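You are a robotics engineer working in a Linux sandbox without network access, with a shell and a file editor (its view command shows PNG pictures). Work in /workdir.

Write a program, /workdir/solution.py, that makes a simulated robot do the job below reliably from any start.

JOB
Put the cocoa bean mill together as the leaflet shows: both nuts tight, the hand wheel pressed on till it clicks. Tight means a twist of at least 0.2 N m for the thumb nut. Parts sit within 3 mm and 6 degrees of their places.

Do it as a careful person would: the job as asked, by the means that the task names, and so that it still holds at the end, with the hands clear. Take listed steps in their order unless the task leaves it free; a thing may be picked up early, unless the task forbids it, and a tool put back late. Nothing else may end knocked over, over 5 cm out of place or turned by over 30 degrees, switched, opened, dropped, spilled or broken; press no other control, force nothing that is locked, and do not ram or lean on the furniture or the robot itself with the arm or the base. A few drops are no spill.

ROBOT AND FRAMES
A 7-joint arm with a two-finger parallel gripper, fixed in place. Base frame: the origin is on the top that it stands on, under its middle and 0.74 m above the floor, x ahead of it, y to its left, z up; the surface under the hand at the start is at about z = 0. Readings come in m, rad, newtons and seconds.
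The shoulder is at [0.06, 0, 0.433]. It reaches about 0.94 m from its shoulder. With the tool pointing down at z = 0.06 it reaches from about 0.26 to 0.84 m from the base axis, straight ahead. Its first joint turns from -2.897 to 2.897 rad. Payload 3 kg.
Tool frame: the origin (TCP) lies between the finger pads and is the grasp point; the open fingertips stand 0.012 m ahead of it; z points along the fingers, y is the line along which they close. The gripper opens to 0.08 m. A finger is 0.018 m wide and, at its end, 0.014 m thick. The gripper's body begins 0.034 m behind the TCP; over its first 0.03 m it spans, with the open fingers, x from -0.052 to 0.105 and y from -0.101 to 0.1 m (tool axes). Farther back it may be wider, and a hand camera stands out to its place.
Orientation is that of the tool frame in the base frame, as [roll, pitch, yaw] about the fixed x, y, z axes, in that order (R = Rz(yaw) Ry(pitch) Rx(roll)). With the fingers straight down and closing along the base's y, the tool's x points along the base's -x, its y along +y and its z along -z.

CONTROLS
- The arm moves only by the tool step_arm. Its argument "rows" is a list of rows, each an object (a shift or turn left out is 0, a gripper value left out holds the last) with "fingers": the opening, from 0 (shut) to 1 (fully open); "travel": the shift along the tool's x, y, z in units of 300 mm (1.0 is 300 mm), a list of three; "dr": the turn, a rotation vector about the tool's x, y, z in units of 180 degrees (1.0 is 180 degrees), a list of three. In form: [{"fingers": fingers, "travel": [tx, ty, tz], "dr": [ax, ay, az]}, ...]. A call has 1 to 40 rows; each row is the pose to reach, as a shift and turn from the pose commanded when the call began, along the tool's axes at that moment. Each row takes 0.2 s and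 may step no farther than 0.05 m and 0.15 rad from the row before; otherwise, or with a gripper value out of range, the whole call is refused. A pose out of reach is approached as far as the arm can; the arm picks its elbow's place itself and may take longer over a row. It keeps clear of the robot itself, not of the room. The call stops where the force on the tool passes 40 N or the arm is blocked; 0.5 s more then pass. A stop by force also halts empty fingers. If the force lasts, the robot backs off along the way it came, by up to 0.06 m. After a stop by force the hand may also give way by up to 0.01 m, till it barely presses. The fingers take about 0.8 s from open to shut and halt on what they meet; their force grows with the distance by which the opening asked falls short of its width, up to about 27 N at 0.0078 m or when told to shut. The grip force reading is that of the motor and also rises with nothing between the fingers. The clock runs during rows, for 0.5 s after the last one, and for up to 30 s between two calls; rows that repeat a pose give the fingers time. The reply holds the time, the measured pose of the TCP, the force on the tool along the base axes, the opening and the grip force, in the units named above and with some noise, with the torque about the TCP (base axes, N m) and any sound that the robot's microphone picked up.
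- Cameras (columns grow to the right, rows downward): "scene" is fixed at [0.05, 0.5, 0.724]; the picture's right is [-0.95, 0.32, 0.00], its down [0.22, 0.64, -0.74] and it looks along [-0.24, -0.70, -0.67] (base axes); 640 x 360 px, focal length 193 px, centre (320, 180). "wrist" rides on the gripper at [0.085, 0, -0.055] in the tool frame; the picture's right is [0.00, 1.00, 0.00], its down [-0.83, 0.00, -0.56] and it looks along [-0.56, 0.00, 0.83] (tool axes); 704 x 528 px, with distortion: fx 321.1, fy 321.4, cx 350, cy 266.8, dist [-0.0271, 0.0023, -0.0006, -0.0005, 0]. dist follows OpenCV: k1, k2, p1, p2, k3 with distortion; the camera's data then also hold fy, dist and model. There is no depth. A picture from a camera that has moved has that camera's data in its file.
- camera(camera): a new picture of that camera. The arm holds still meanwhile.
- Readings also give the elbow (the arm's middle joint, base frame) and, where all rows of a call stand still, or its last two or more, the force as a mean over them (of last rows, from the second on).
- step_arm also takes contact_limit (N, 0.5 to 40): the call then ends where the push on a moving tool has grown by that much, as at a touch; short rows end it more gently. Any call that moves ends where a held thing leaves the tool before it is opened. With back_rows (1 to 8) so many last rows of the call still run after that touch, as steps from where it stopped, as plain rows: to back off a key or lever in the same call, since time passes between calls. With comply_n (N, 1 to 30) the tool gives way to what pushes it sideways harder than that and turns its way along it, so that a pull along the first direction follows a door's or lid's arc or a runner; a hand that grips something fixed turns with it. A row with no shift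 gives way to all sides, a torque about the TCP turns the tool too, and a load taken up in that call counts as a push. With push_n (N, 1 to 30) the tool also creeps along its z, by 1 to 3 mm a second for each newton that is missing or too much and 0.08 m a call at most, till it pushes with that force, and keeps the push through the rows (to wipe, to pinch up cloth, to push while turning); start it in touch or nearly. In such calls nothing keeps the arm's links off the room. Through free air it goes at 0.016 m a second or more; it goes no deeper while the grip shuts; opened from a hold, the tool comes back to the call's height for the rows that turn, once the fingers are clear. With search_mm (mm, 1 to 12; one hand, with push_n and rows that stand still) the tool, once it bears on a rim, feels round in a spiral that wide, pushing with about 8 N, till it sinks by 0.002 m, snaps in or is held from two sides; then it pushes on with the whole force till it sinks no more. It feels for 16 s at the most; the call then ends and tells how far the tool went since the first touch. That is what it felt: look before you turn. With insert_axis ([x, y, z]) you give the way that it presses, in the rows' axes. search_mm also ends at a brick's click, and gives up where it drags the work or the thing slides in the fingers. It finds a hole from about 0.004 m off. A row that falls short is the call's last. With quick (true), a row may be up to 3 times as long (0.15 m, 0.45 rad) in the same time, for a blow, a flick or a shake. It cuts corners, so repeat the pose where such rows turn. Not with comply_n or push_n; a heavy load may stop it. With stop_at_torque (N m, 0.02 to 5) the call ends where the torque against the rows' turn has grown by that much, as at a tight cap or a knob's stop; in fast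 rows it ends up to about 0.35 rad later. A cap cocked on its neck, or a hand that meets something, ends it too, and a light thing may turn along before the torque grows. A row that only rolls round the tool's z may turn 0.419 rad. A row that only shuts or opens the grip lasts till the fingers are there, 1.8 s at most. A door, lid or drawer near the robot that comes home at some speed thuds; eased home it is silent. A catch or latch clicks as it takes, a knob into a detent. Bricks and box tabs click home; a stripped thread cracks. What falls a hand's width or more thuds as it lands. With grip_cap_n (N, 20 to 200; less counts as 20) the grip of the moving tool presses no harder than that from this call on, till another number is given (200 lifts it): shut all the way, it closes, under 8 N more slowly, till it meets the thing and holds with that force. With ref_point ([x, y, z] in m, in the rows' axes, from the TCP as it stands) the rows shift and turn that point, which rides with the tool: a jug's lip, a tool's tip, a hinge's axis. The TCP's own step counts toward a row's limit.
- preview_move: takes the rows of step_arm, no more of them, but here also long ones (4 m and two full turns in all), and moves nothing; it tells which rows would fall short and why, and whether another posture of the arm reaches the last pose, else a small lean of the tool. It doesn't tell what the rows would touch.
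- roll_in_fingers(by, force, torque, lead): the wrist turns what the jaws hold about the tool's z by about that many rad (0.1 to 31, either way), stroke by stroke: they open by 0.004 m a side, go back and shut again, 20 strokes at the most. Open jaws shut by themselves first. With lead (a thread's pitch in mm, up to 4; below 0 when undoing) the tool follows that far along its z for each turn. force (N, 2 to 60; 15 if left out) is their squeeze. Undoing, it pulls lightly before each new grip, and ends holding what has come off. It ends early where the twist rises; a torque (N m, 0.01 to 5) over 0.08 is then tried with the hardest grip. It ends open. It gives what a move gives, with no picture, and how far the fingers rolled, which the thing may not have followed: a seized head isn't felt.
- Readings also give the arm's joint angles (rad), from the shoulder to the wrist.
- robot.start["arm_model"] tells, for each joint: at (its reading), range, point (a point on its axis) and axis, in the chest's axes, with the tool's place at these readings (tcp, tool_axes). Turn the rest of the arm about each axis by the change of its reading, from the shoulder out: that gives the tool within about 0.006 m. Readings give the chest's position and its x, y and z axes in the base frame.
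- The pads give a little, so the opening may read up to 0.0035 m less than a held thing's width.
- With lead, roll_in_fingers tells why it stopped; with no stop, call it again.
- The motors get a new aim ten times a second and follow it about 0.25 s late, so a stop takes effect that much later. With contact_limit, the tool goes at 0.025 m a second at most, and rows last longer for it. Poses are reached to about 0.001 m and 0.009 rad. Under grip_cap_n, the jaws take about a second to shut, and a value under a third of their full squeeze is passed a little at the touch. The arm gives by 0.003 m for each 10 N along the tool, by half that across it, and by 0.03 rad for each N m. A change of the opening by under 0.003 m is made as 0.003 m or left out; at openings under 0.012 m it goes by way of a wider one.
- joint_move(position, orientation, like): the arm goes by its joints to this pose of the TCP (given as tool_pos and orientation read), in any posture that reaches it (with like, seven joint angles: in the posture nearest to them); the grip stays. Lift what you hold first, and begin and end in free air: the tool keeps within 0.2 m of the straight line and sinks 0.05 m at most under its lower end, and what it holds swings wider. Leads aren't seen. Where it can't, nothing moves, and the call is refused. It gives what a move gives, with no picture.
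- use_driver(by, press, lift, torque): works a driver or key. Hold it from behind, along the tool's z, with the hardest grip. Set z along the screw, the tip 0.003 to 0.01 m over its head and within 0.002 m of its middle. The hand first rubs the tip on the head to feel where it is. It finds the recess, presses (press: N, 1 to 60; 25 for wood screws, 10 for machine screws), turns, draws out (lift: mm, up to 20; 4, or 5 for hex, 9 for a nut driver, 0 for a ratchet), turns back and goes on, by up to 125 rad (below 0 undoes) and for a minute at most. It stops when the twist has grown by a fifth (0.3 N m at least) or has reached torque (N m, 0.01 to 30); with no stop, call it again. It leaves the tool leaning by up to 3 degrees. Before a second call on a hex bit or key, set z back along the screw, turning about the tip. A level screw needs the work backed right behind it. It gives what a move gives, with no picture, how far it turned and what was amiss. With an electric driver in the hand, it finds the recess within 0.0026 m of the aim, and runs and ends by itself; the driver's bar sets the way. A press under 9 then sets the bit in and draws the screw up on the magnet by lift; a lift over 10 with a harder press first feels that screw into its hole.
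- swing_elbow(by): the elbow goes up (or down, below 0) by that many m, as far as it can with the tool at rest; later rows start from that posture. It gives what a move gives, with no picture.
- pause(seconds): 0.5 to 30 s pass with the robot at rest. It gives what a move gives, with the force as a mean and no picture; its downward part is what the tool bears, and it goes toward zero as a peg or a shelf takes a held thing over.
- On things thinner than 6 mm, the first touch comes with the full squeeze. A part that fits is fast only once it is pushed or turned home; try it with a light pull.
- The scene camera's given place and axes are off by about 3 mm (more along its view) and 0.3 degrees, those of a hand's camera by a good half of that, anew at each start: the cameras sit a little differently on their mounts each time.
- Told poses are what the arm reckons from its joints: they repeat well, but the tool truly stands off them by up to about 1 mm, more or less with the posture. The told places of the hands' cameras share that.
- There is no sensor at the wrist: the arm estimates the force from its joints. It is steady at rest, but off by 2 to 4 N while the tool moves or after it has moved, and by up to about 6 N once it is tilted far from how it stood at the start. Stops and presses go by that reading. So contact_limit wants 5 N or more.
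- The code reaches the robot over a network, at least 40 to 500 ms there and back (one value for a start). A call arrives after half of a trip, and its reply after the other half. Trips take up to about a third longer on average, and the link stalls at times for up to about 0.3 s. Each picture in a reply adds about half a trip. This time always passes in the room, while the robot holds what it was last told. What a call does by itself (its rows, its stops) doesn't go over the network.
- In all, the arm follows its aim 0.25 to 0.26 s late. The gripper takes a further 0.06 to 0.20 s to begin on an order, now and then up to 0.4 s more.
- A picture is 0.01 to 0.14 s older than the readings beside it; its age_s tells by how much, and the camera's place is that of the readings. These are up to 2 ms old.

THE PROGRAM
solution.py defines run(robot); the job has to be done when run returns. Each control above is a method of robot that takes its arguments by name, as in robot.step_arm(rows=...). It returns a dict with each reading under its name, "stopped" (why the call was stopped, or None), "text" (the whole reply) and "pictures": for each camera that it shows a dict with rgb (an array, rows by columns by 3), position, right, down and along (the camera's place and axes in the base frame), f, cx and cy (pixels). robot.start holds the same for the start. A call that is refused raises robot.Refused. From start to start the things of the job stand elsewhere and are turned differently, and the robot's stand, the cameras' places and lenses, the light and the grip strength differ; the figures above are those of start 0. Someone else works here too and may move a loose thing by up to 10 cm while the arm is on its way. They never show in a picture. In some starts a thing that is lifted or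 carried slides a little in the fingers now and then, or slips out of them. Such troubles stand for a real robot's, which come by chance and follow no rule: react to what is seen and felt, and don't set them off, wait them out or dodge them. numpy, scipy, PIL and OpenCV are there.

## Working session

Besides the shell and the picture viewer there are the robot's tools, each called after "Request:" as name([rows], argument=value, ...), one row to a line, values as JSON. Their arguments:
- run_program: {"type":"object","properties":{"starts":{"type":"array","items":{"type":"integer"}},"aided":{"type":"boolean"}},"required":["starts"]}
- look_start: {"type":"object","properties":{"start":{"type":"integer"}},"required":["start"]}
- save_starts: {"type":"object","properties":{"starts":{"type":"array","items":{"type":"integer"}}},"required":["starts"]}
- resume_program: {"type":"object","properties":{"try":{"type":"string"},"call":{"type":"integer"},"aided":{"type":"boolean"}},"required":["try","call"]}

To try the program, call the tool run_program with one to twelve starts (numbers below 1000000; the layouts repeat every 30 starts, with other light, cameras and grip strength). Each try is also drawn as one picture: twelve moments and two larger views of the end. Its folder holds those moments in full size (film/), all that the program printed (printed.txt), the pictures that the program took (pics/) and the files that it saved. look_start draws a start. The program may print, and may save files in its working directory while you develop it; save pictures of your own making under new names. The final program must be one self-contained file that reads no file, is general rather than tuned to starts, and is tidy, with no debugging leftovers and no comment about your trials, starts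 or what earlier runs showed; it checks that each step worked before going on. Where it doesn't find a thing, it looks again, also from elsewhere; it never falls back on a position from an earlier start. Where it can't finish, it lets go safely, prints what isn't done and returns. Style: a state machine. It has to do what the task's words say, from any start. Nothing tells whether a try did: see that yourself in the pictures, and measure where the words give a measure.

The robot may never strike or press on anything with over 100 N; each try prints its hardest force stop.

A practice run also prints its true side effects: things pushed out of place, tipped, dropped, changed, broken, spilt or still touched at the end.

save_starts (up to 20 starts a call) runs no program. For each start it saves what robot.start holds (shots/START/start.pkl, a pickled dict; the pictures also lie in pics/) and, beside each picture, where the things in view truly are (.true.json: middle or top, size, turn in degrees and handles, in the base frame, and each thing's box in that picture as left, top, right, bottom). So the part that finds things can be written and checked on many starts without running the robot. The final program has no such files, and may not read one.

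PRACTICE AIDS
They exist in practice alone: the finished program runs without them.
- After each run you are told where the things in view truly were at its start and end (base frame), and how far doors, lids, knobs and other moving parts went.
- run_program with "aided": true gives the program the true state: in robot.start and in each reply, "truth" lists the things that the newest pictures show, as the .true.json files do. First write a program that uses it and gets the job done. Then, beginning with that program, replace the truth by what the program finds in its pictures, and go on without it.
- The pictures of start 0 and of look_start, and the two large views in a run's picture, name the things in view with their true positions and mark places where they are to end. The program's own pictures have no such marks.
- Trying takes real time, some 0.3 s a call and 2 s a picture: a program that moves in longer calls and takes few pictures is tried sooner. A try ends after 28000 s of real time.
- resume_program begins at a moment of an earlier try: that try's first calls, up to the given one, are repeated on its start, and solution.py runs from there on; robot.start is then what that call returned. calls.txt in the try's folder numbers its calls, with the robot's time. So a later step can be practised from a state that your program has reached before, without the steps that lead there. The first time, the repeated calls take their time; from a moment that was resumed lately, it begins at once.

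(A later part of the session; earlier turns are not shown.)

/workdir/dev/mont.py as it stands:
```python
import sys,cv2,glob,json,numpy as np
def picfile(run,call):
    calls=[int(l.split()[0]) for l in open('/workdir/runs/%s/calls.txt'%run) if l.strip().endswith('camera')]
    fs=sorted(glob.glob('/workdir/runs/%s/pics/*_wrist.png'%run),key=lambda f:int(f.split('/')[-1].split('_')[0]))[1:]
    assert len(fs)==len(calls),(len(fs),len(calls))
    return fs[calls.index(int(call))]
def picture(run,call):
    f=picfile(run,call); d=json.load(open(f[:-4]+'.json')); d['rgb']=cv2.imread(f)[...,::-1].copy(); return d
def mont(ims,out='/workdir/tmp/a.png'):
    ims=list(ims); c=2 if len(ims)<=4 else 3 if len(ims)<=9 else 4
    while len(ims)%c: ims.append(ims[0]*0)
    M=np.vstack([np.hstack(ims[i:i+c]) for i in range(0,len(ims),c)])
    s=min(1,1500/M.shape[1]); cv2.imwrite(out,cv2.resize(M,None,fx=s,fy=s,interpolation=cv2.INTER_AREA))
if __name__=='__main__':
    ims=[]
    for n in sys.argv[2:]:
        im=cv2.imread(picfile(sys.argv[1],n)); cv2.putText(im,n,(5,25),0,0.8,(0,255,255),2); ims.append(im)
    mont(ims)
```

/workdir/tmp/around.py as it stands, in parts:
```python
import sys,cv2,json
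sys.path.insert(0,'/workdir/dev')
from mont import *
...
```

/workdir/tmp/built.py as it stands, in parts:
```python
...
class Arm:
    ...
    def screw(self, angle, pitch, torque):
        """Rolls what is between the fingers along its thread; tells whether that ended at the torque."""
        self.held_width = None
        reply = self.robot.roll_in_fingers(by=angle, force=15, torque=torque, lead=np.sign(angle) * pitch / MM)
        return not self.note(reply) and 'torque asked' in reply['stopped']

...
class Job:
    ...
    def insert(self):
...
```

View /workdir/tmp/e1.png

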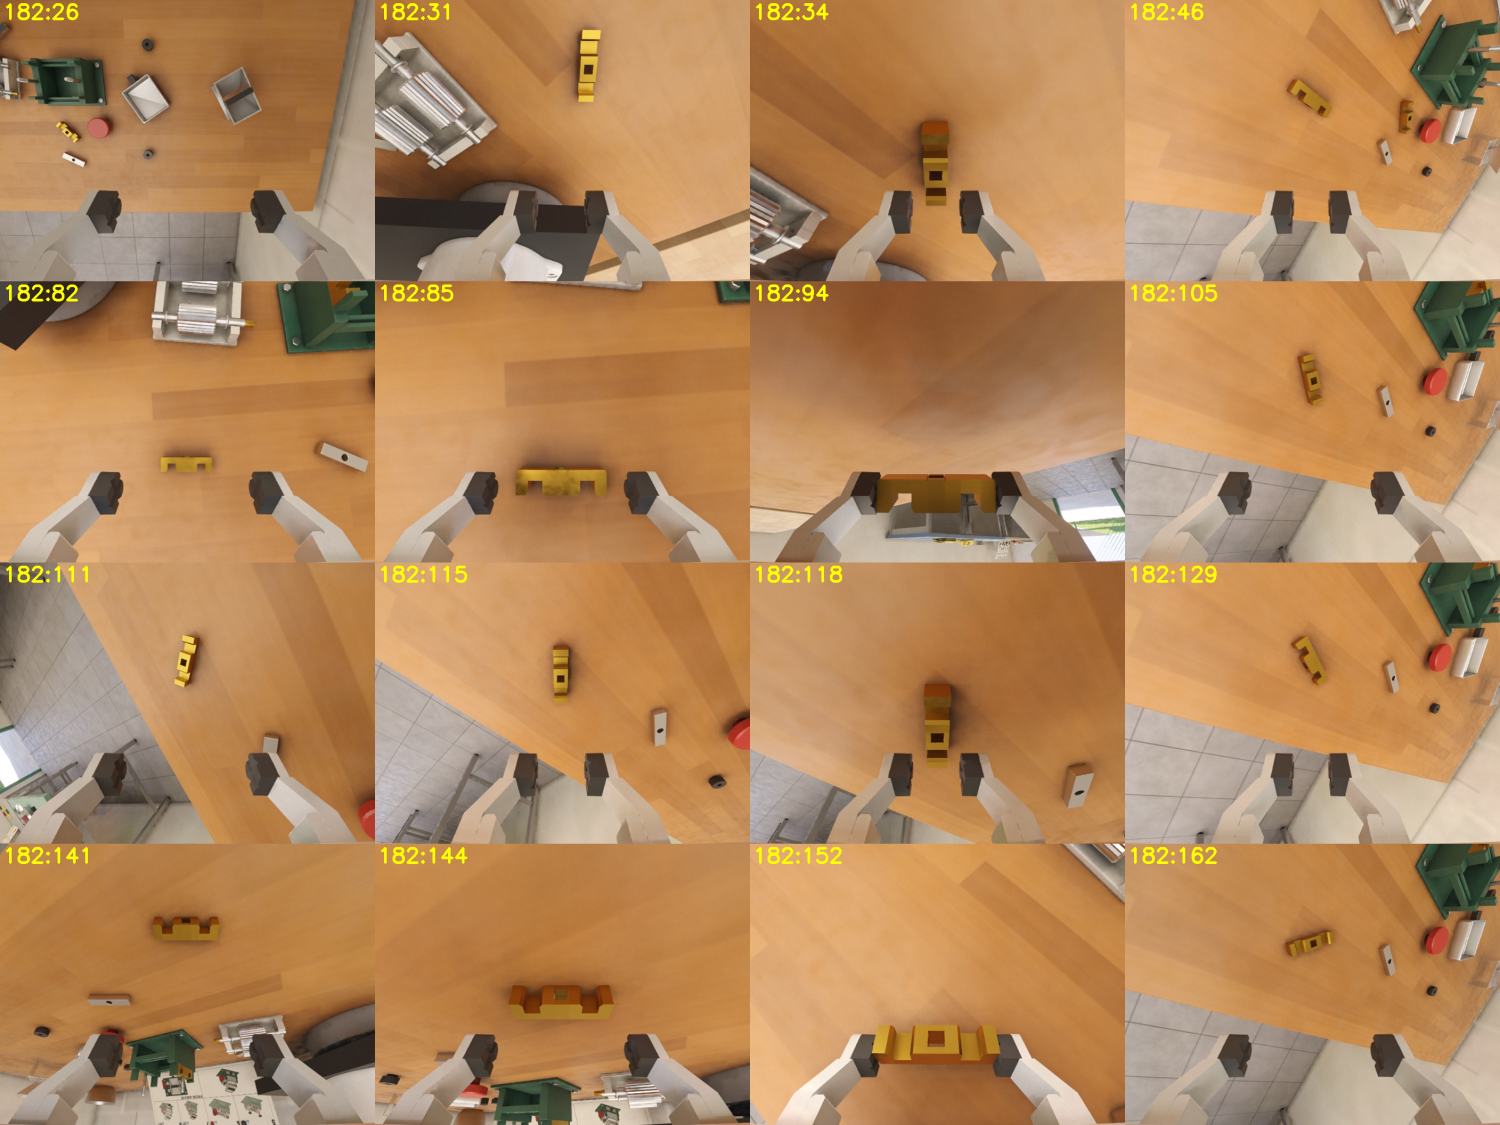

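View /workdir/tmp/e2.png

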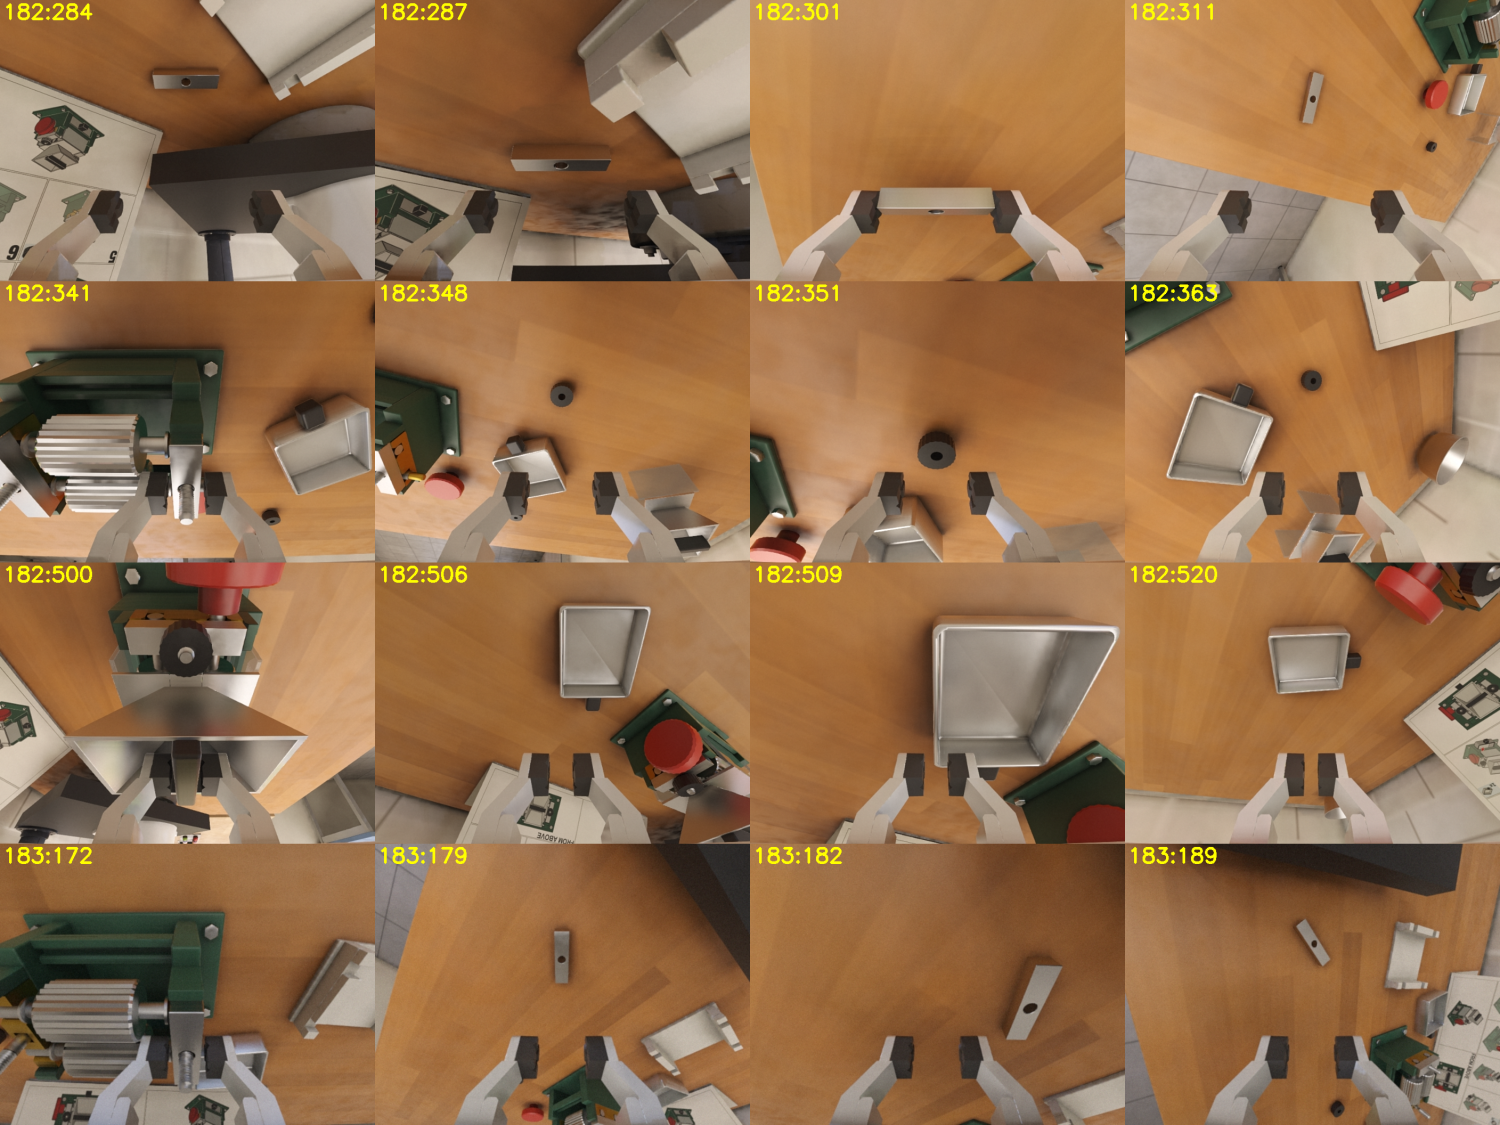

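View /workdir/tmp/e3.png

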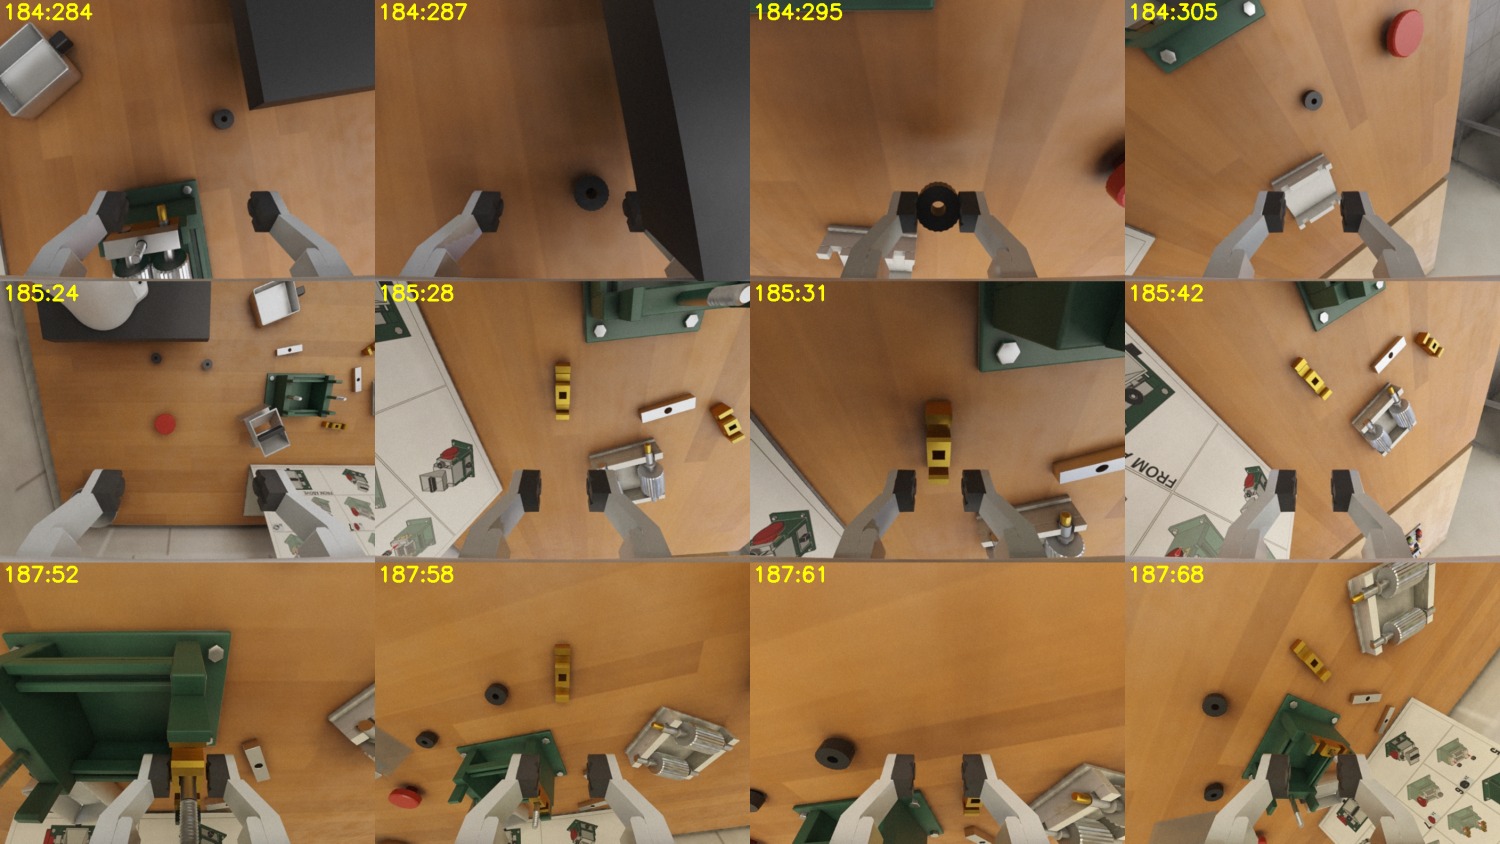

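View /workdir/tmp/e4.png

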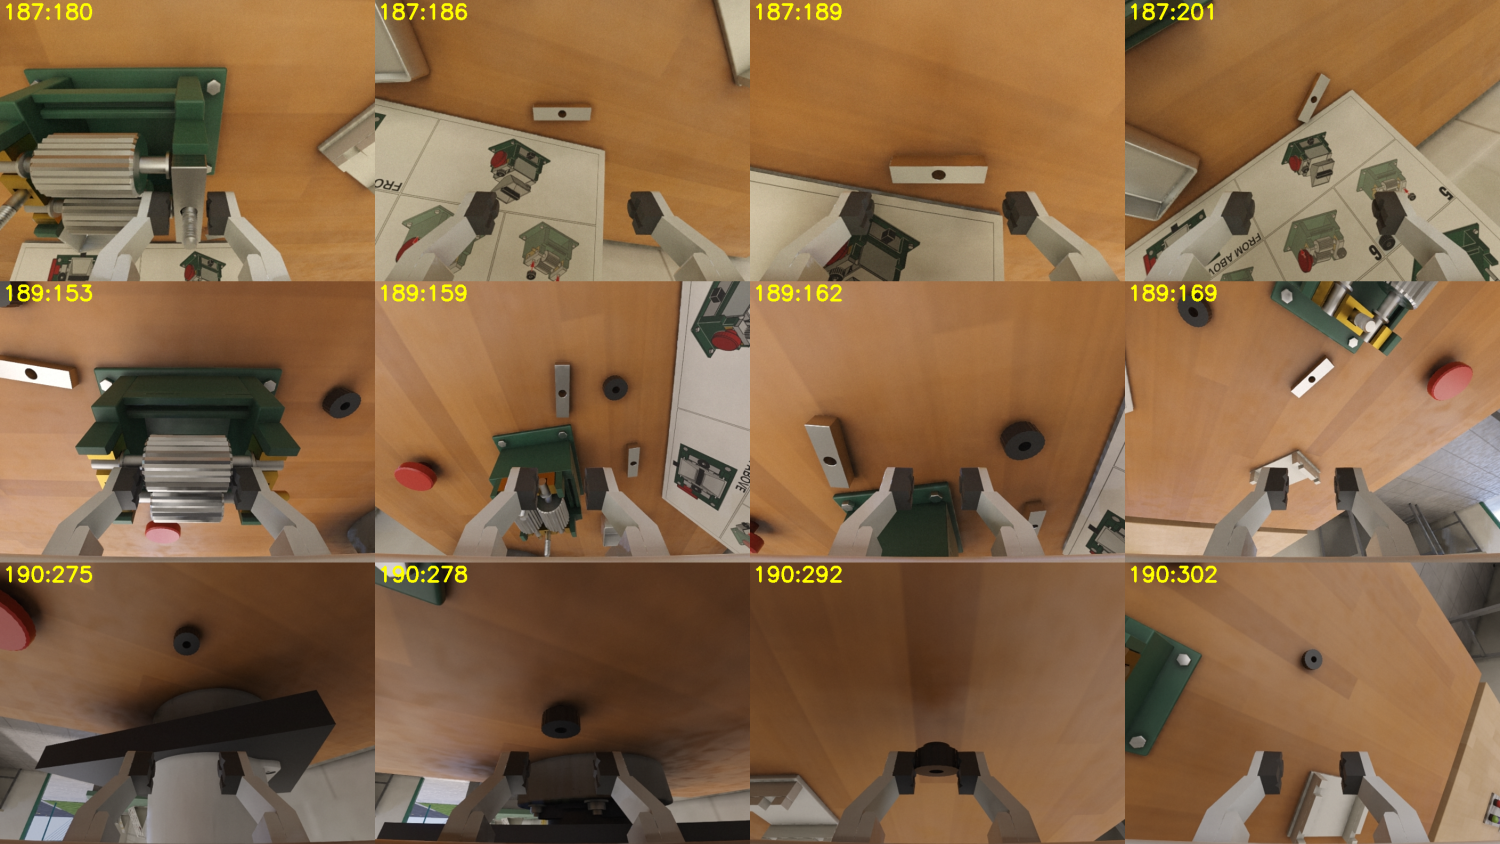

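```bash
cd /workdir && export OMP_NUM_THREADS=1 && cat > tmp/lastpics.py <<'E'
import sys,cv2,glob
sys.path.insert(0,'/workdir/dev')
from mont import *
ims=[]
for run in sys.argv[1:]:
    L=[l.split() for l in open('/workdir/runs/%s/calls.txt'%run)]
    calls=[int(l[0]) for l in L if l[-1]=='camera']
    last=max(int(l[0]) for l in L if l[-1]=='roll_in_fingers')
    after=[c for c in calls if c>last]
    for c in (after[3],calls[-1]):
        im=cv2.imread(picfile(run,c)); cv2.putText(im,'%s:%d'%(run[-3:],c),(5,35),0,1.3,(0,255,255),3); ims.append(im)
mont(ims)
E
python3 tmp/lastpics.py 044_start18{3,4,5,6,7,8}
```

```text
(no output)
```

View /workdir/tmp/a.png

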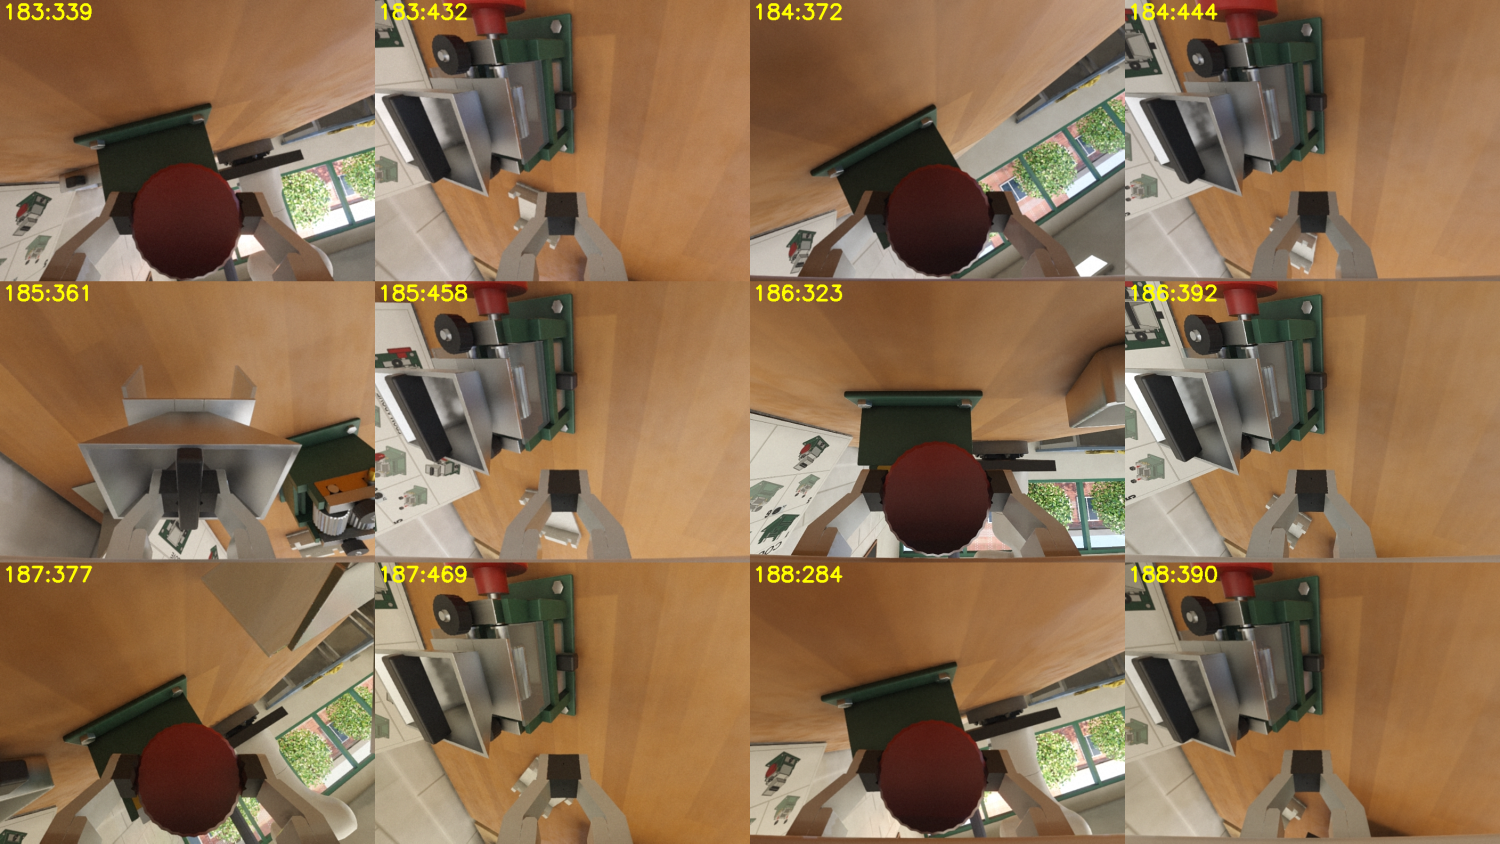

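Request:
run_program(starts=[192,193,194,195,196,197,198,199,200,201,202,203])

```text
start 192: the program ran to its end; ended at 982 s after 386 calls; force stops 0; side effects: none; picture: runs/045_start192/film.png
truly, at the start (base frame, m): brass bearing block middle [0.355, 0.172, 0.009], turned 102.0 degrees; clamp bar middle [0.382, 0.344, 0.006], turned 4.0 degrees; brass bearing block middle [0.33, 0.3, 0.009], turned -141.0 degrees; clamp bar middle [0.633, 0.205, 0.006], turned 5.0 degrees; drive roller middle [0.308, -0.021, 0.027], turned -23.0 degrees; idle roller middle [0.244, -0.003, 0.027], turned -23.0 degrees; bean hopper middle [0.718, 0.57, 0.054], turned -152.0 degrees; nib pan middle [0.528, 0.522, 0.015], turned 12.0 degrees; thumb nut middle [0.691, 0.139, 0.008], turned -69.0 degrees; thumb nut middle [0.755, 0.301, 0.008], turned -37.0 degrees; hand wheel middle [0.679, 0.393, 0.015], turned 172.0 degrees; leaflet middle [0.202, 0.478, 0.133], turned 42.0 degrees; roller rest middle [0.275, -0.017, 0.015], turned 67.0 degrees
truly, at the end (base frame, m): brass bearing block middle [0.504, 0.318, 0.071], turned 45.0 degrees; clamp bar middle [0.504, 0.318, 0.086], turned 45.0 degrees; brass bearing block middle [0.432, 0.246, 0.071], turned -135.0 degrees; clamp bar middle [0.432, 0.246, 0.086], turned 45.0 degrees; drive roller middle [0.488, 0.274, 0.074], turned -45.0 degrees; idle roller middle [0.455, 0.295, 0.074], turned 135.0 degrees; bean hopper middle [0.468, 0.282, 0.098], turned -135.0 degrees; nib pan middle [0.475, 0.275, 0.021], turned 45.0 degrees; thumb nut middle [0.432, 0.246, 0.099], turned -69.0 degrees; thumb nut middle [0.504, 0.318, 0.099], turned -40.0 degrees; hand wheel middle [0.537, 0.324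, 0.074], turned 135.0 degrees; leaflet middle [0.202, 0.478, 0.133], turned 42.0 degrees; roller rest middle [0.275, -0.017, 0.015], turned 67.0 degrees
The mill is put together.

start 193: the program ran to its end; ended at 984 s after 388 calls; force stops 0; side effects: none; picture: runs/045_start193/film.png
truly, at the start (base frame, m): brass bearing block middle [0.149, 0.583, 0.009], turned 86.0 degrees; clamp bar middle [0.375, 0.195, 0.006], turned -66.0 degrees; brass bearing block middle [0.372, 0.74, 0.009], turned 179.0 degrees; clamp bar middle [0.072, 0.434, 0.006], turned -35.0 degrees; drive roller middle [0.326, 0.59, 0.027], turned -167.0 degrees; idle roller middle [0.388, 0.614, 0.027], turned -167.0 degrees; bean hopper middle [0.433, 0.026, 0.054], turned 105.0 degrees; nib pan middle [0.219, 0.043, 0.015], turned 53.0 degrees; thumb nut middle [0.252, 0.494, 0.008], turned -16.0 degrees; thumb nut middle [0.154, 0.231, 0.008], turned -50.0 degrees; hand wheel middle [0.274, 0.218, 0.015], turned -101.0 degrees; leaflet middle [0.574, 0.413, 0.133], turned -88.0 degrees
truly, at the end (base frame, m): brass bearing block middle [0.268, 0.421, 0.071], turned 90.0 degrees; clamp bar middle [0.268, 0.319, 0.086], turned -90.0 degrees; clamp bar middle [0.268, 0.421, 0.086], turned -90.0 degrees; drive roller middle [0.249, 0.362, 0.074], turned -180.0 degrees; idle roller middle [0.286, 0.37, 0.074], turned 180.0 degrees; bean hopper middle [0.268, 0.37, 0.098], turned 90.0 degrees; nib pan middle [0.258, 0.371, 0.021], turned -90.0 degrees; thumb nut middle [0.268, 0.421, 0.099], turned 38.0 degrees; thumb nut middle [0.268, 0.319, 0.099], turned -62.0 degrees; hand wheel middle [0.249, 0.292, 0.074], turned 0.0 degrees; roller rest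 middle [0.355, 0.606, 0.015], turned -77.0 degrees; leaflet middle [0.574, 0.413, 0.133], turned -88.0 degrees
The mill is put together.

start 194: the program ran to its end; ended at 1218 s after 465 calls; force stops 0; side effects: none; picture: runs/045_start194/film.png
truly, at the start (base frame, m): brass bearing block middle [0.806, -0.379, 0.009], turned 63.0 degrees; clamp bar middle [0.635, -0.167, 0.006], turned -119.0 degrees; brass bearing block middle [0.781, -0.093, 0.009], turned -7.0 degrees; clamp bar middle [0.672, -0.337, 0.006], turned -100.0 degrees; drive roller middle [0.791, -0.22, 0.027], turned 88.0 degrees; idle roller middle [0.798, -0.286, 0.027], turned 88.0 degrees; bean hopper middle [0.276, -0.078, 0.054], turned -72.0 degrees; nib pan middle [0.15, -0.277, 0.015], turned -162.0 degrees; thumb nut middle [0.497, -0.376, 0.008], turned -83.0 degrees; hand wheel middle [0.51, -0.081, 0.015], turned 158.0 degrees; leaflet middle [0.53, -0.574, 0.133], turned -177.0 degrees
truly, at the end (base frame, m): clamp bar middle [0.522, -0.268, 0.086], turned 180.0 degrees; brass bearing block middle [0.522, -0.268, 0.071], turned 180.0 degrees; clamp bar middle [0.42, -0.268, 0.086], turned 180.0 degrees; drive roller middle [0.462, -0.249, 0.074], turned 90.0 degrees; idle roller middle [0.471, -0.287, 0.074], turned 90.0 degrees; bean hopper middle [0.47, -0.268, 0.098], turned 0.0 degrees; nib pan middle [0.47, -0.258, 0.021], turned -180.0 degrees; thumb nut middle [0.419, -0.268, 0.099], turned -162.0 degrees; thumb nut middle [0.521, -0.268, 0.099], turned 75.0 degrees; hand wheel middle [0.393, -0.25, 0.074], turned 90.0 degrees; roller rest middle [0.799, -0.252, 0.015], turned 178.0 degrees; leaflet middle [0.53, -0.574, 0.133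], turned -177.0 degrees
The mill is put together.

start 195: the program ran to its end; ended at 1338 s after 441 calls; force stops 0; side effects: none; picture: runs/045_start195/film.png
truly, at the start (base frame, m): brass bearing block middle [0.452, 0.701, 0.009], turned -176.0 degrees; clamp bar middle [0.34, 0.724, 0.006], turned 17.0 degrees; brass bearing block middle [0.384, 0.513, 0.009], turned -32.0 degrees; clamp bar middle [0.425, 0.406, 0.006], turned 174.0 degrees; drive roller middle [0.148, 0.699, 0.027], turned 159.0 degrees; idle roller middle [0.213, 0.684, 0.027], turned 159.0 degrees; bean hopper middle [0.347, 0.052, 0.054], turned 116.0 degrees; nib pan middle [0.371, 0.255, 0.015], turned 180.0 degrees; thumb nut middle [0.121, 0.479, 0.008], turned 117.0 degrees; thumb nut middle [0.062, 0.237, 0.008], turned -13.0 degrees; hand wheel middle [0.152, 0.318, 0.015], turned -77.0 degrees; leaflet middle [0.599, 0.557, 0.133], turned -91.0 degrees
truly, at the end (base frame, m): clamp bar middle [0.268, 0.521, 0.086], turned 90.0 degrees; brass bearing block middle [0.268, 0.521, 0.071], turned -90.0 degrees; clamp bar middle [0.268, 0.419, 0.086], turned -90.0 degrees; drive roller middle [0.249, 0.462, 0.074], turned 180.0 degrees; idle roller middle [0.286, 0.47, 0.074], turned -180.0 degrees; bean hopper middle [0.268, 0.47, 0.098], turned 90.0 degrees; nib pan middle [0.257, 0.47, 0.021], turned -90.0 degrees; thumb nut middle [0.268, 0.521, 0.099], turned 26.0 degrees; thumb nut middle [0.268, 0.419, 0.099], turned 15.0 degrees; hand wheel middle [0.249, 0.392, 0.074], turned 180.0 degrees; roller rest middle [0.181, 0.696, 0.015], turned -111.0 degrees; leaflet middle [0.599, 0.557, 0.133], turned -91.0 degrees
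The mill is put together.

start 196: the program ran to its end; ended at 1138 s after 422 calls; force stops 0; side effects: none; picture: runs/045_start196/film.png
truly, at the start (base frame, m): brass bearing block middle [0.509, 0.42, 0.009], turned 116.0 degrees; clamp bar middle [0.454, 0.139, 0.006], turned 95.0 degrees; brass bearing block middle [0.382, 0.078, 0.009], turned -58.0 degrees; drive roller middle [0.277, 0.3, 0.027], turned -119.0 degrees; idle roller middle [0.301, 0.362, 0.027], turned -119.0 degrees; bean hopper middle [0.624, 0.03, 0.054], turned -148.0 degrees; nib pan middle [0.878, 0.129, 0.015], turned -64.0 degrees; thumb nut middle [0.599, 0.18, 0.008], turned 102.0 degrees; thumb nut middle [0.398, 0.358, 0.008], turned 41.0 degrees; hand wheel middle [0.829, 0.336, 0.015], turned 69.0 degrees
truly, at the end (base frame, m): brass bearing block middle [0.582, 0.268, 0.071], turned 180.0 degrees; clamp bar middle [0.581, 0.268, 0.086], turned -1.0 degrees; brass bearing block middle [0.479, 0.268, 0.071], turned 180.0 degrees; clamp bar middle [0.479, 0.267, 0.086], turned 0.0 degrees; drive roller middle [0.538, 0.249, 0.074], turned -90.0 degrees; idle roller middle [0.531, 0.287, 0.074], turned -90.0 degrees; bean hopper middle [0.53, 0.268, 0.098], turned 0.0 degrees; nib pan middle [0.53, 0.258, 0.021], turned 0.0 degrees; thumb nut middle [0.581, 0.268, 0.099], turned -10.0 degrees; thumb nut middle [0.479, 0.268, 0.099], turned 71.0 degrees; hand wheel middle [0.608, 0.249, 0.074], turned 90.0 degrees; roller rest middle [0.284, 0.333, 0.015], turned -29.0 degrees; leaflet middle [0.496, 0.58, 0.133], turned -1.0 degrees
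The mill is put together.

start 197: the program ran to its end; ended at 1016 s after 384 calls; force stops 0; side effects: none; picture: runs/045_start197/film.png
truly, at the start (base frame, m): brass bearing block middle [0.666, 0.083, 0.009], turned 13.0 degrees; clamp bar middle [0.391, -0.046, 0.006], turned 168.0 degrees; drive roller middle [0.286, 0.206, 0.027], turned -93.0 degrees; bean hopper middle [0.923, 0.093, 0.054], turned -134.0 degrees; nib pan middle [0.77, 0.054, 0.015], turned -139.0 degrees; thumb nut middle [0.517, 0.02, 0.008], turned -163.0 degrees; thumb nut middle [0.852, 0.23, 0.008], turned -111.0 degrees; hand wheel middle [0.608, 0.255, 0.015], turned -150.0 degrees
truly, at the end (base frame, m): brass bearing block middle [0.479, 0.168, 0.071], turned 0.0 degrees; clamp bar middle [0.479, 0.168, 0.086], turned 180.0 degrees; brass bearing block middle [0.581, 0.168, 0.071], turned 0.0 degrees; clamp bar middle [0.581, 0.168, 0.086], turned 0.0 degrees; drive roller middle [0.539, 0.149, 0.074], turned 90.0 degrees; idle roller middle [0.53, 0.186, 0.074], turned -90.0 degrees; bean hopper middle [0.53, 0.168, 0.098], turned 0.0 degrees; nib pan middle [0.531, 0.158, 0.021], turned 0.0 degrees; thumb nut middle [0.479, 0.168, 0.099], turned -176.0 degrees; thumb nut middle [0.581, 0.168, 0.099], turned -90.0 degrees; hand wheel middle [0.608, 0.149, 0.074], turned -90.0 degrees; roller rest middle [0.279, 0.239, 0.015], turned -3.0 degrees; leaflet middle [0.407, 0.473, 0.133], turned 8.0 degrees
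The mill is put together.

start 198: the program ran to its end; ended at 1297 s after 486 calls; force stops 0; side effects: none; picture: runs/045_start198/film.png
truly, at the start (base frame, m): brass bearing block middle [0.395, 0.018, 0.009], turned -167.0 degrees; clamp bar middle [0.435, -0.237, 0.006], turned -179.0 degrees; brass bearing block middle [0.332, -0.07, 0.009], turned 47.0 degrees; clamp bar middle [0.324, 0.051, 0.006], turned -96.0 degrees; drive roller middle [0.245, -0.21, 0.027], turned -92.0 degrees; idle roller middle [0.238, -0.144, 0.027], turned -92.0 degrees; bean hopper middle [0.904, -0.071, 0.054], turned 180.0 degrees; nib pan middle [0.746, -0.015, 0.015], turned -62.0 degrees; thumb nut middle [0.593, 0.078, 0.008], turned -173.0 degrees; thumb nut middle [0.759, -0.199, 0.008], turned -144.0 degrees; hand wheel middle [0.536, -0.235, 0.015], turned -110.0 degrees; leaflet middle [0.394, 0.257, 0.133], turned -4.0 degrees
truly, at the end (base frame, m): brass bearing block middle [0.581, -0.032, 0.071], turned 180.0 degrees; clamp bar middle [0.479, -0.032, 0.086], turned 179.0 degrees; brass bearing block middle [0.479, -0.032, 0.071], turned 180.0 degrees; clamp bar middle [0.581, -0.032, 0.086], turned -180.0 degrees; drive roller middle [0.539, -0.051, 0.074], turned -90.0 degrees; idle roller middle [0.53, -0.014, 0.074], turned 90.0 degrees; bean hopper middle [0.53, -0.033, 0.098], turned 0.0 degrees; nib pan middle [0.53, -0.042, 0.021], turned 0.0 degrees; thumb nut middle [0.581, -0.032, 0.099], turned 87.0 degrees; thumb nut middle [0.479, -0.032, 0.099], turned -156.0 degrees; hand wheel middle [0.608, -0.051, 0.074], turned 90.0 degrees; roller rest middle [0.237, -0.177, 0.015], turned -2.0 degrees; leaflet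 middle [0.394, 0.257, 0.133], turned -4.0 degrees
The mill is put together.

start 199: the program ran to its end; ended at 1082 s after 417 calls; force stops 0; side effects: none; picture: runs/045_start199/film.png
truly, at the start (base frame, m): brass bearing block middle [0.323, -0.134, 0.009], turned 157.0 degrees; clamp bar middle [0.593, -0.262, 0.006], turned 125.0 degrees; brass bearing block middle [0.447, -0.068, 0.009], turned -59.0 degrees; clamp bar middle [0.608, -0.122, 0.006], turned 149.0 degrees; drive roller middle [0.344, 0.051, 0.027], turned -130.0 degrees; idle roller middle [0.379, 0.107, 0.027], turned -130.0 degrees; bean hopper middle [0.854, -0.29, 0.054], turned -61.0 degrees; nib pan middle [0.654, -0.315, 0.015], turned -44.0 degrees; thumb nut middle [0.547, -0.401, 0.008], turned -41.0 degrees; thumb nut middle [0.778, -0.201, 0.008], turned 111.0 degrees; hand wheel middle [0.434, -0.455, 0.015], turned 153.0 degrees
truly, at the end (base frame, m): brass bearing block middle [0.53, -0.222, 0.071], turned -45.0 degrees; clamp bar middle [0.53, -0.222, 0.086], turned -45.0 degrees; brass bearing block middle [0.458, -0.149, 0.071], turned 135.0 degrees; clamp bar middle [0.457, -0.148, 0.086], turned -45.0 degrees; drive roller middle [0.486, -0.204, 0.074], turned 45.0 degrees; idle roller middle [0.507, -0.172, 0.074], turned -135.0 degrees; bean hopper middle [0.494, -0.185, 0.098], turned 135.0 degrees; nib pan middle [0.486, -0.192, 0.021], turned -45.0 degrees; thumb nut middle [0.458, -0.149, 0.099], turned -47.0 degrees; thumb nut middle [0.53, -0.221, 0.099], turned 107.0 degrees; hand wheel middle [0.536, -0.253, 0.074], turned -135.0 degrees; leaflet middle [0.647, 0.097, 0.133], turned -39.0 degrees; roller rest middle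 [0.357, 0.081, 0.015], turned -40.0 degrees
The mill is put together.

start 200: the program ran to its end; ended at 1373 s after 511 calls; force stops 0; side effects: none; picture: runs/045_start200/film.png
truly, at the start (base frame, m): brass bearing block middle [0.674, 0.218, 0.009], turned 123.0 degrees; clamp bar middle [0.827, 0.248, 0.006], turned 29.0 degrees; brass bearing block middle [0.604, 0.035, 0.009], turned -114.0 degrees; clamp bar middle [0.572, 0.457, 0.006], turned -32.0 degrees; drive roller middle [0.692, 0.411, 0.027], turned 141.0 degrees; idle roller middle [0.749, 0.376, 0.027], turned 141.0 degrees; bean hopper middle [0.332, -0.176, 0.054], turned 10.0 degrees; nib pan middle [0.212, 0.054, 0.015], turned -54.0 degrees; thumb nut middle [0.502, 0.319, 0.008], turned 163.0 degrees; thumb nut middle [0.343, 0.008, 0.008], turned 94.0 degrees; hand wheel middle [0.353, 0.157, 0.015], turned -70.0 degrees
truly, at the end (base frame, m): brass bearing block middle [0.486, 0.107, 0.071], turned -135.0 degrees; clamp bar middle [0.486, 0.107, 0.086], turned -135.0 degrees; brass bearing block middle [0.559, 0.179, 0.071], turned 45.0 degrees; clamp bar middle [0.558, 0.179, 0.086], turned -136.0 degrees; drive roller middle [0.503, 0.151, 0.074], turned 135.0 degrees; idle roller middle [0.536, 0.13, 0.074], turned 135.0 degrees; bean hopper middle [0.521, 0.143, 0.098], turned -135.0 degrees; nib pan middle [0.515, 0.15, 0.021], turned -135.0 degrees; thumb nut middle [0.558, 0.179, 0.099], turned 121.0 degrees; thumb nut middle [0.486, 0.107, 0.099], turned 16.0 degrees; hand wheel middle [0.454, 0.102, 0.074], turned -44.0 degrees; roller rest middle [0.723, 0.398, 0.015], turned -129.0 degrees; leaflet middle [0.798, -0.036, 0.133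], turned -139.0 degrees
The mill is put together.

start 201: the program ran to its end; ended at 1082 s after 397 calls; force stops 0; side effects: none; picture: runs/045_start201/film.png
truly, at the start (base frame, m): brass bearing block middle [0.634, 0.224, 0.009], turned -29.0 degrees; clamp bar middle [0.423, 0.127, 0.006], turned 118.0 degrees; brass bearing block middle [0.474, 0.373, 0.009], turned 77.0 degrees; bean hopper middle [0.553, 0.088, 0.054], turned -93.0 degrees; nib pan middle [0.767, 0.35, 0.015], turned -31.0 degrees; thumb nut middle [0.627, 0.394, 0.008], turned -153.0 degrees; thumb nut middle [0.478, 0.444, 0.008], turned 135.0 degrees; hand wheel middle [0.676, 0.038, 0.015], turned -19.0 degrees; leaflet middle [0.516, 0.595, 0.133], turned -3.0 degrees
truly, at the end (base frame, m): brass bearing block middle [0.429, 0.268, 0.071], turned 0.0 degrees; clamp bar middle [0.429, 0.268, 0.086], turned 179.0 degrees; clamp bar middle [0.531, 0.268, 0.086], turned 0.0 degrees; drive roller middle [0.489, 0.249, 0.074], turned -90.0 degrees; idle roller middle [0.481, 0.287, 0.074], turned -90.0 degrees; bean hopper middle [0.48, 0.268, 0.098], turned 0.0 degrees; nib pan middle [0.479, 0.258, 0.021], turned 0.0 degrees; thumb nut middle [0.531, 0.268, 0.099], turned 176.0 degrees; thumb nut middle [0.429, 0.268, 0.099], turned 106.0 degrees; hand wheel middle [0.558, 0.249, 0.074], turned 90.0 degrees; roller rest middle [0.213, 0.348, 0.015], turned 6.0 degrees; leaflet middle [0.516, 0.595, 0.133], turned -3.0 degrees
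The mill is put together.

start 202: the program ran to its end; ended at 1235 s after 539 calls; force stops 1, the hardest at 40 N; side effects: none; picture: runs/045_start202/film.png
truly, at the start (base frame, m): brass bearing block middle [0.36, -0.38, 0.009], turned 61.0 degrees; brass bearing block middle [0.352, -0.554, 0.009], turned -142.0 degrees; clamp bar middle [0.379, -0.207, 0.006], turned -49.0 degrees; idle roller middle [0.283, -0.095, 0.027], turned -156.0 degrees; bean hopper middle [0.283, -0.817, 0.054], turned 163.0 degrees; nib pan middle [0.14, -0.75, 0.015], turned 31.0 degrees; leaflet middle [0.556, -0.34, 0.133], turned -81.0 degrees; roller rest middle [0.252, -0.109, 0.015], turned -66.0 degrees
truly, at the end (base frame, m): clamp bar middle [0.268, -0.482, 0.086], turned -91.0 degrees; brass bearing block middle [0.267, -0.379, 0.071], turned -90.0 degrees; clamp bar middle [0.268, -0.38, 0.086], turned 90.0 degrees; drive roller middle [0.248, -0.439, 0.074], turned 0.0 degrees; idle roller middle [0.286, -0.43, 0.074], turned 0.0 degrees; bean hopper middle [0.268, -0.431, 0.098], turned -90.0 degrees; nib pan middle [0.258, -0.43, 0.021], turned -90.0 degrees; thumb nut middle [0.268, -0.379, 0.099], turned 79.0 degrees; thumb nut middle [0.268, -0.481, 0.099], turned -118.0 degrees; hand wheel middle [0.249, -0.508, 0.074], turned 0.0 degrees; roller rest middle [0.252, -0.109, 0.015], turned -66.0 degrees; leaflet middle [0.556, -0.34, 0.133], turned -81.0 degrees
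The mill is put together.

start 203: the program ran to its end; ended at 1059 s after 441 calls; force stops 0; side effects: none; picture: runs/045_start203/film.png
truly, at the start (base frame, m): brass bearing block middle [0.756, -0.47, 0.009], turned -85.0 degrees; clamp bar middle [0.715, -0.05, 0.006], turned -127.0 degrees; brass bearing block middle [0.615, -0.393, 0.009], turned -103.0 degrees; clamp bar middle [0.561, -0.143, 0.006], turned -25.0 degrees; drive roller middle [0.748, -0.246, 0.027], turned 98.0 degrees; idle roller middle [0.765, -0.311, 0.027], turned 98.0 degrees; bean hopper middle [0.232, -0.076, 0.054], turned -97.0 degrees; nib pan middle [0.218, -0.353, 0.015], turned 142.0 degrees; thumb nut middle [0.588, -0.345, 0.008], turned -173.0 degrees; thumb nut middle [0.329, -0.25, 0.008], turned -7.0 degrees; hand wheel middle [0.026, -0.307, 0.015], turned 42.0 degrees
truly, at the end (base frame, m): brass bearing block middle [0.419, -0.268, 0.071], turned 180.0 degrees; clamp bar middle [0.419, -0.267, 0.086], turned 180.0 degrees; brass bearing block middle [0.522, -0.268, 0.071], turned 0.0 degrees; clamp bar middle [0.521, -0.268, 0.086], turned 0.0 degrees; drive roller middle [0.462, -0.249, 0.074], turned 90.0 degrees; idle roller middle [0.47, -0.287, 0.074], turned 90.0 degrees; bean hopper middle [0.471, -0.268, 0.098], turned 0.0 degrees; nib pan middle [0.47, -0.258, 0.021], turned -180.0 degrees; thumb nut middle [0.521, -0.268, 0.099], turned 162.0 degrees; thumb nut middle [0.419, -0.268, 0.099], turned -38.0 degrees; hand wheel middle [0.393, -0.249, 0.074], turned 90.0 degrees; roller rest middle [0.761, -0.277, 0.015], turned -172.0 degrees; leaflet middle [0.475, -0.589, 0.133], turned 179.0 degrees
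The mill is put together.
```

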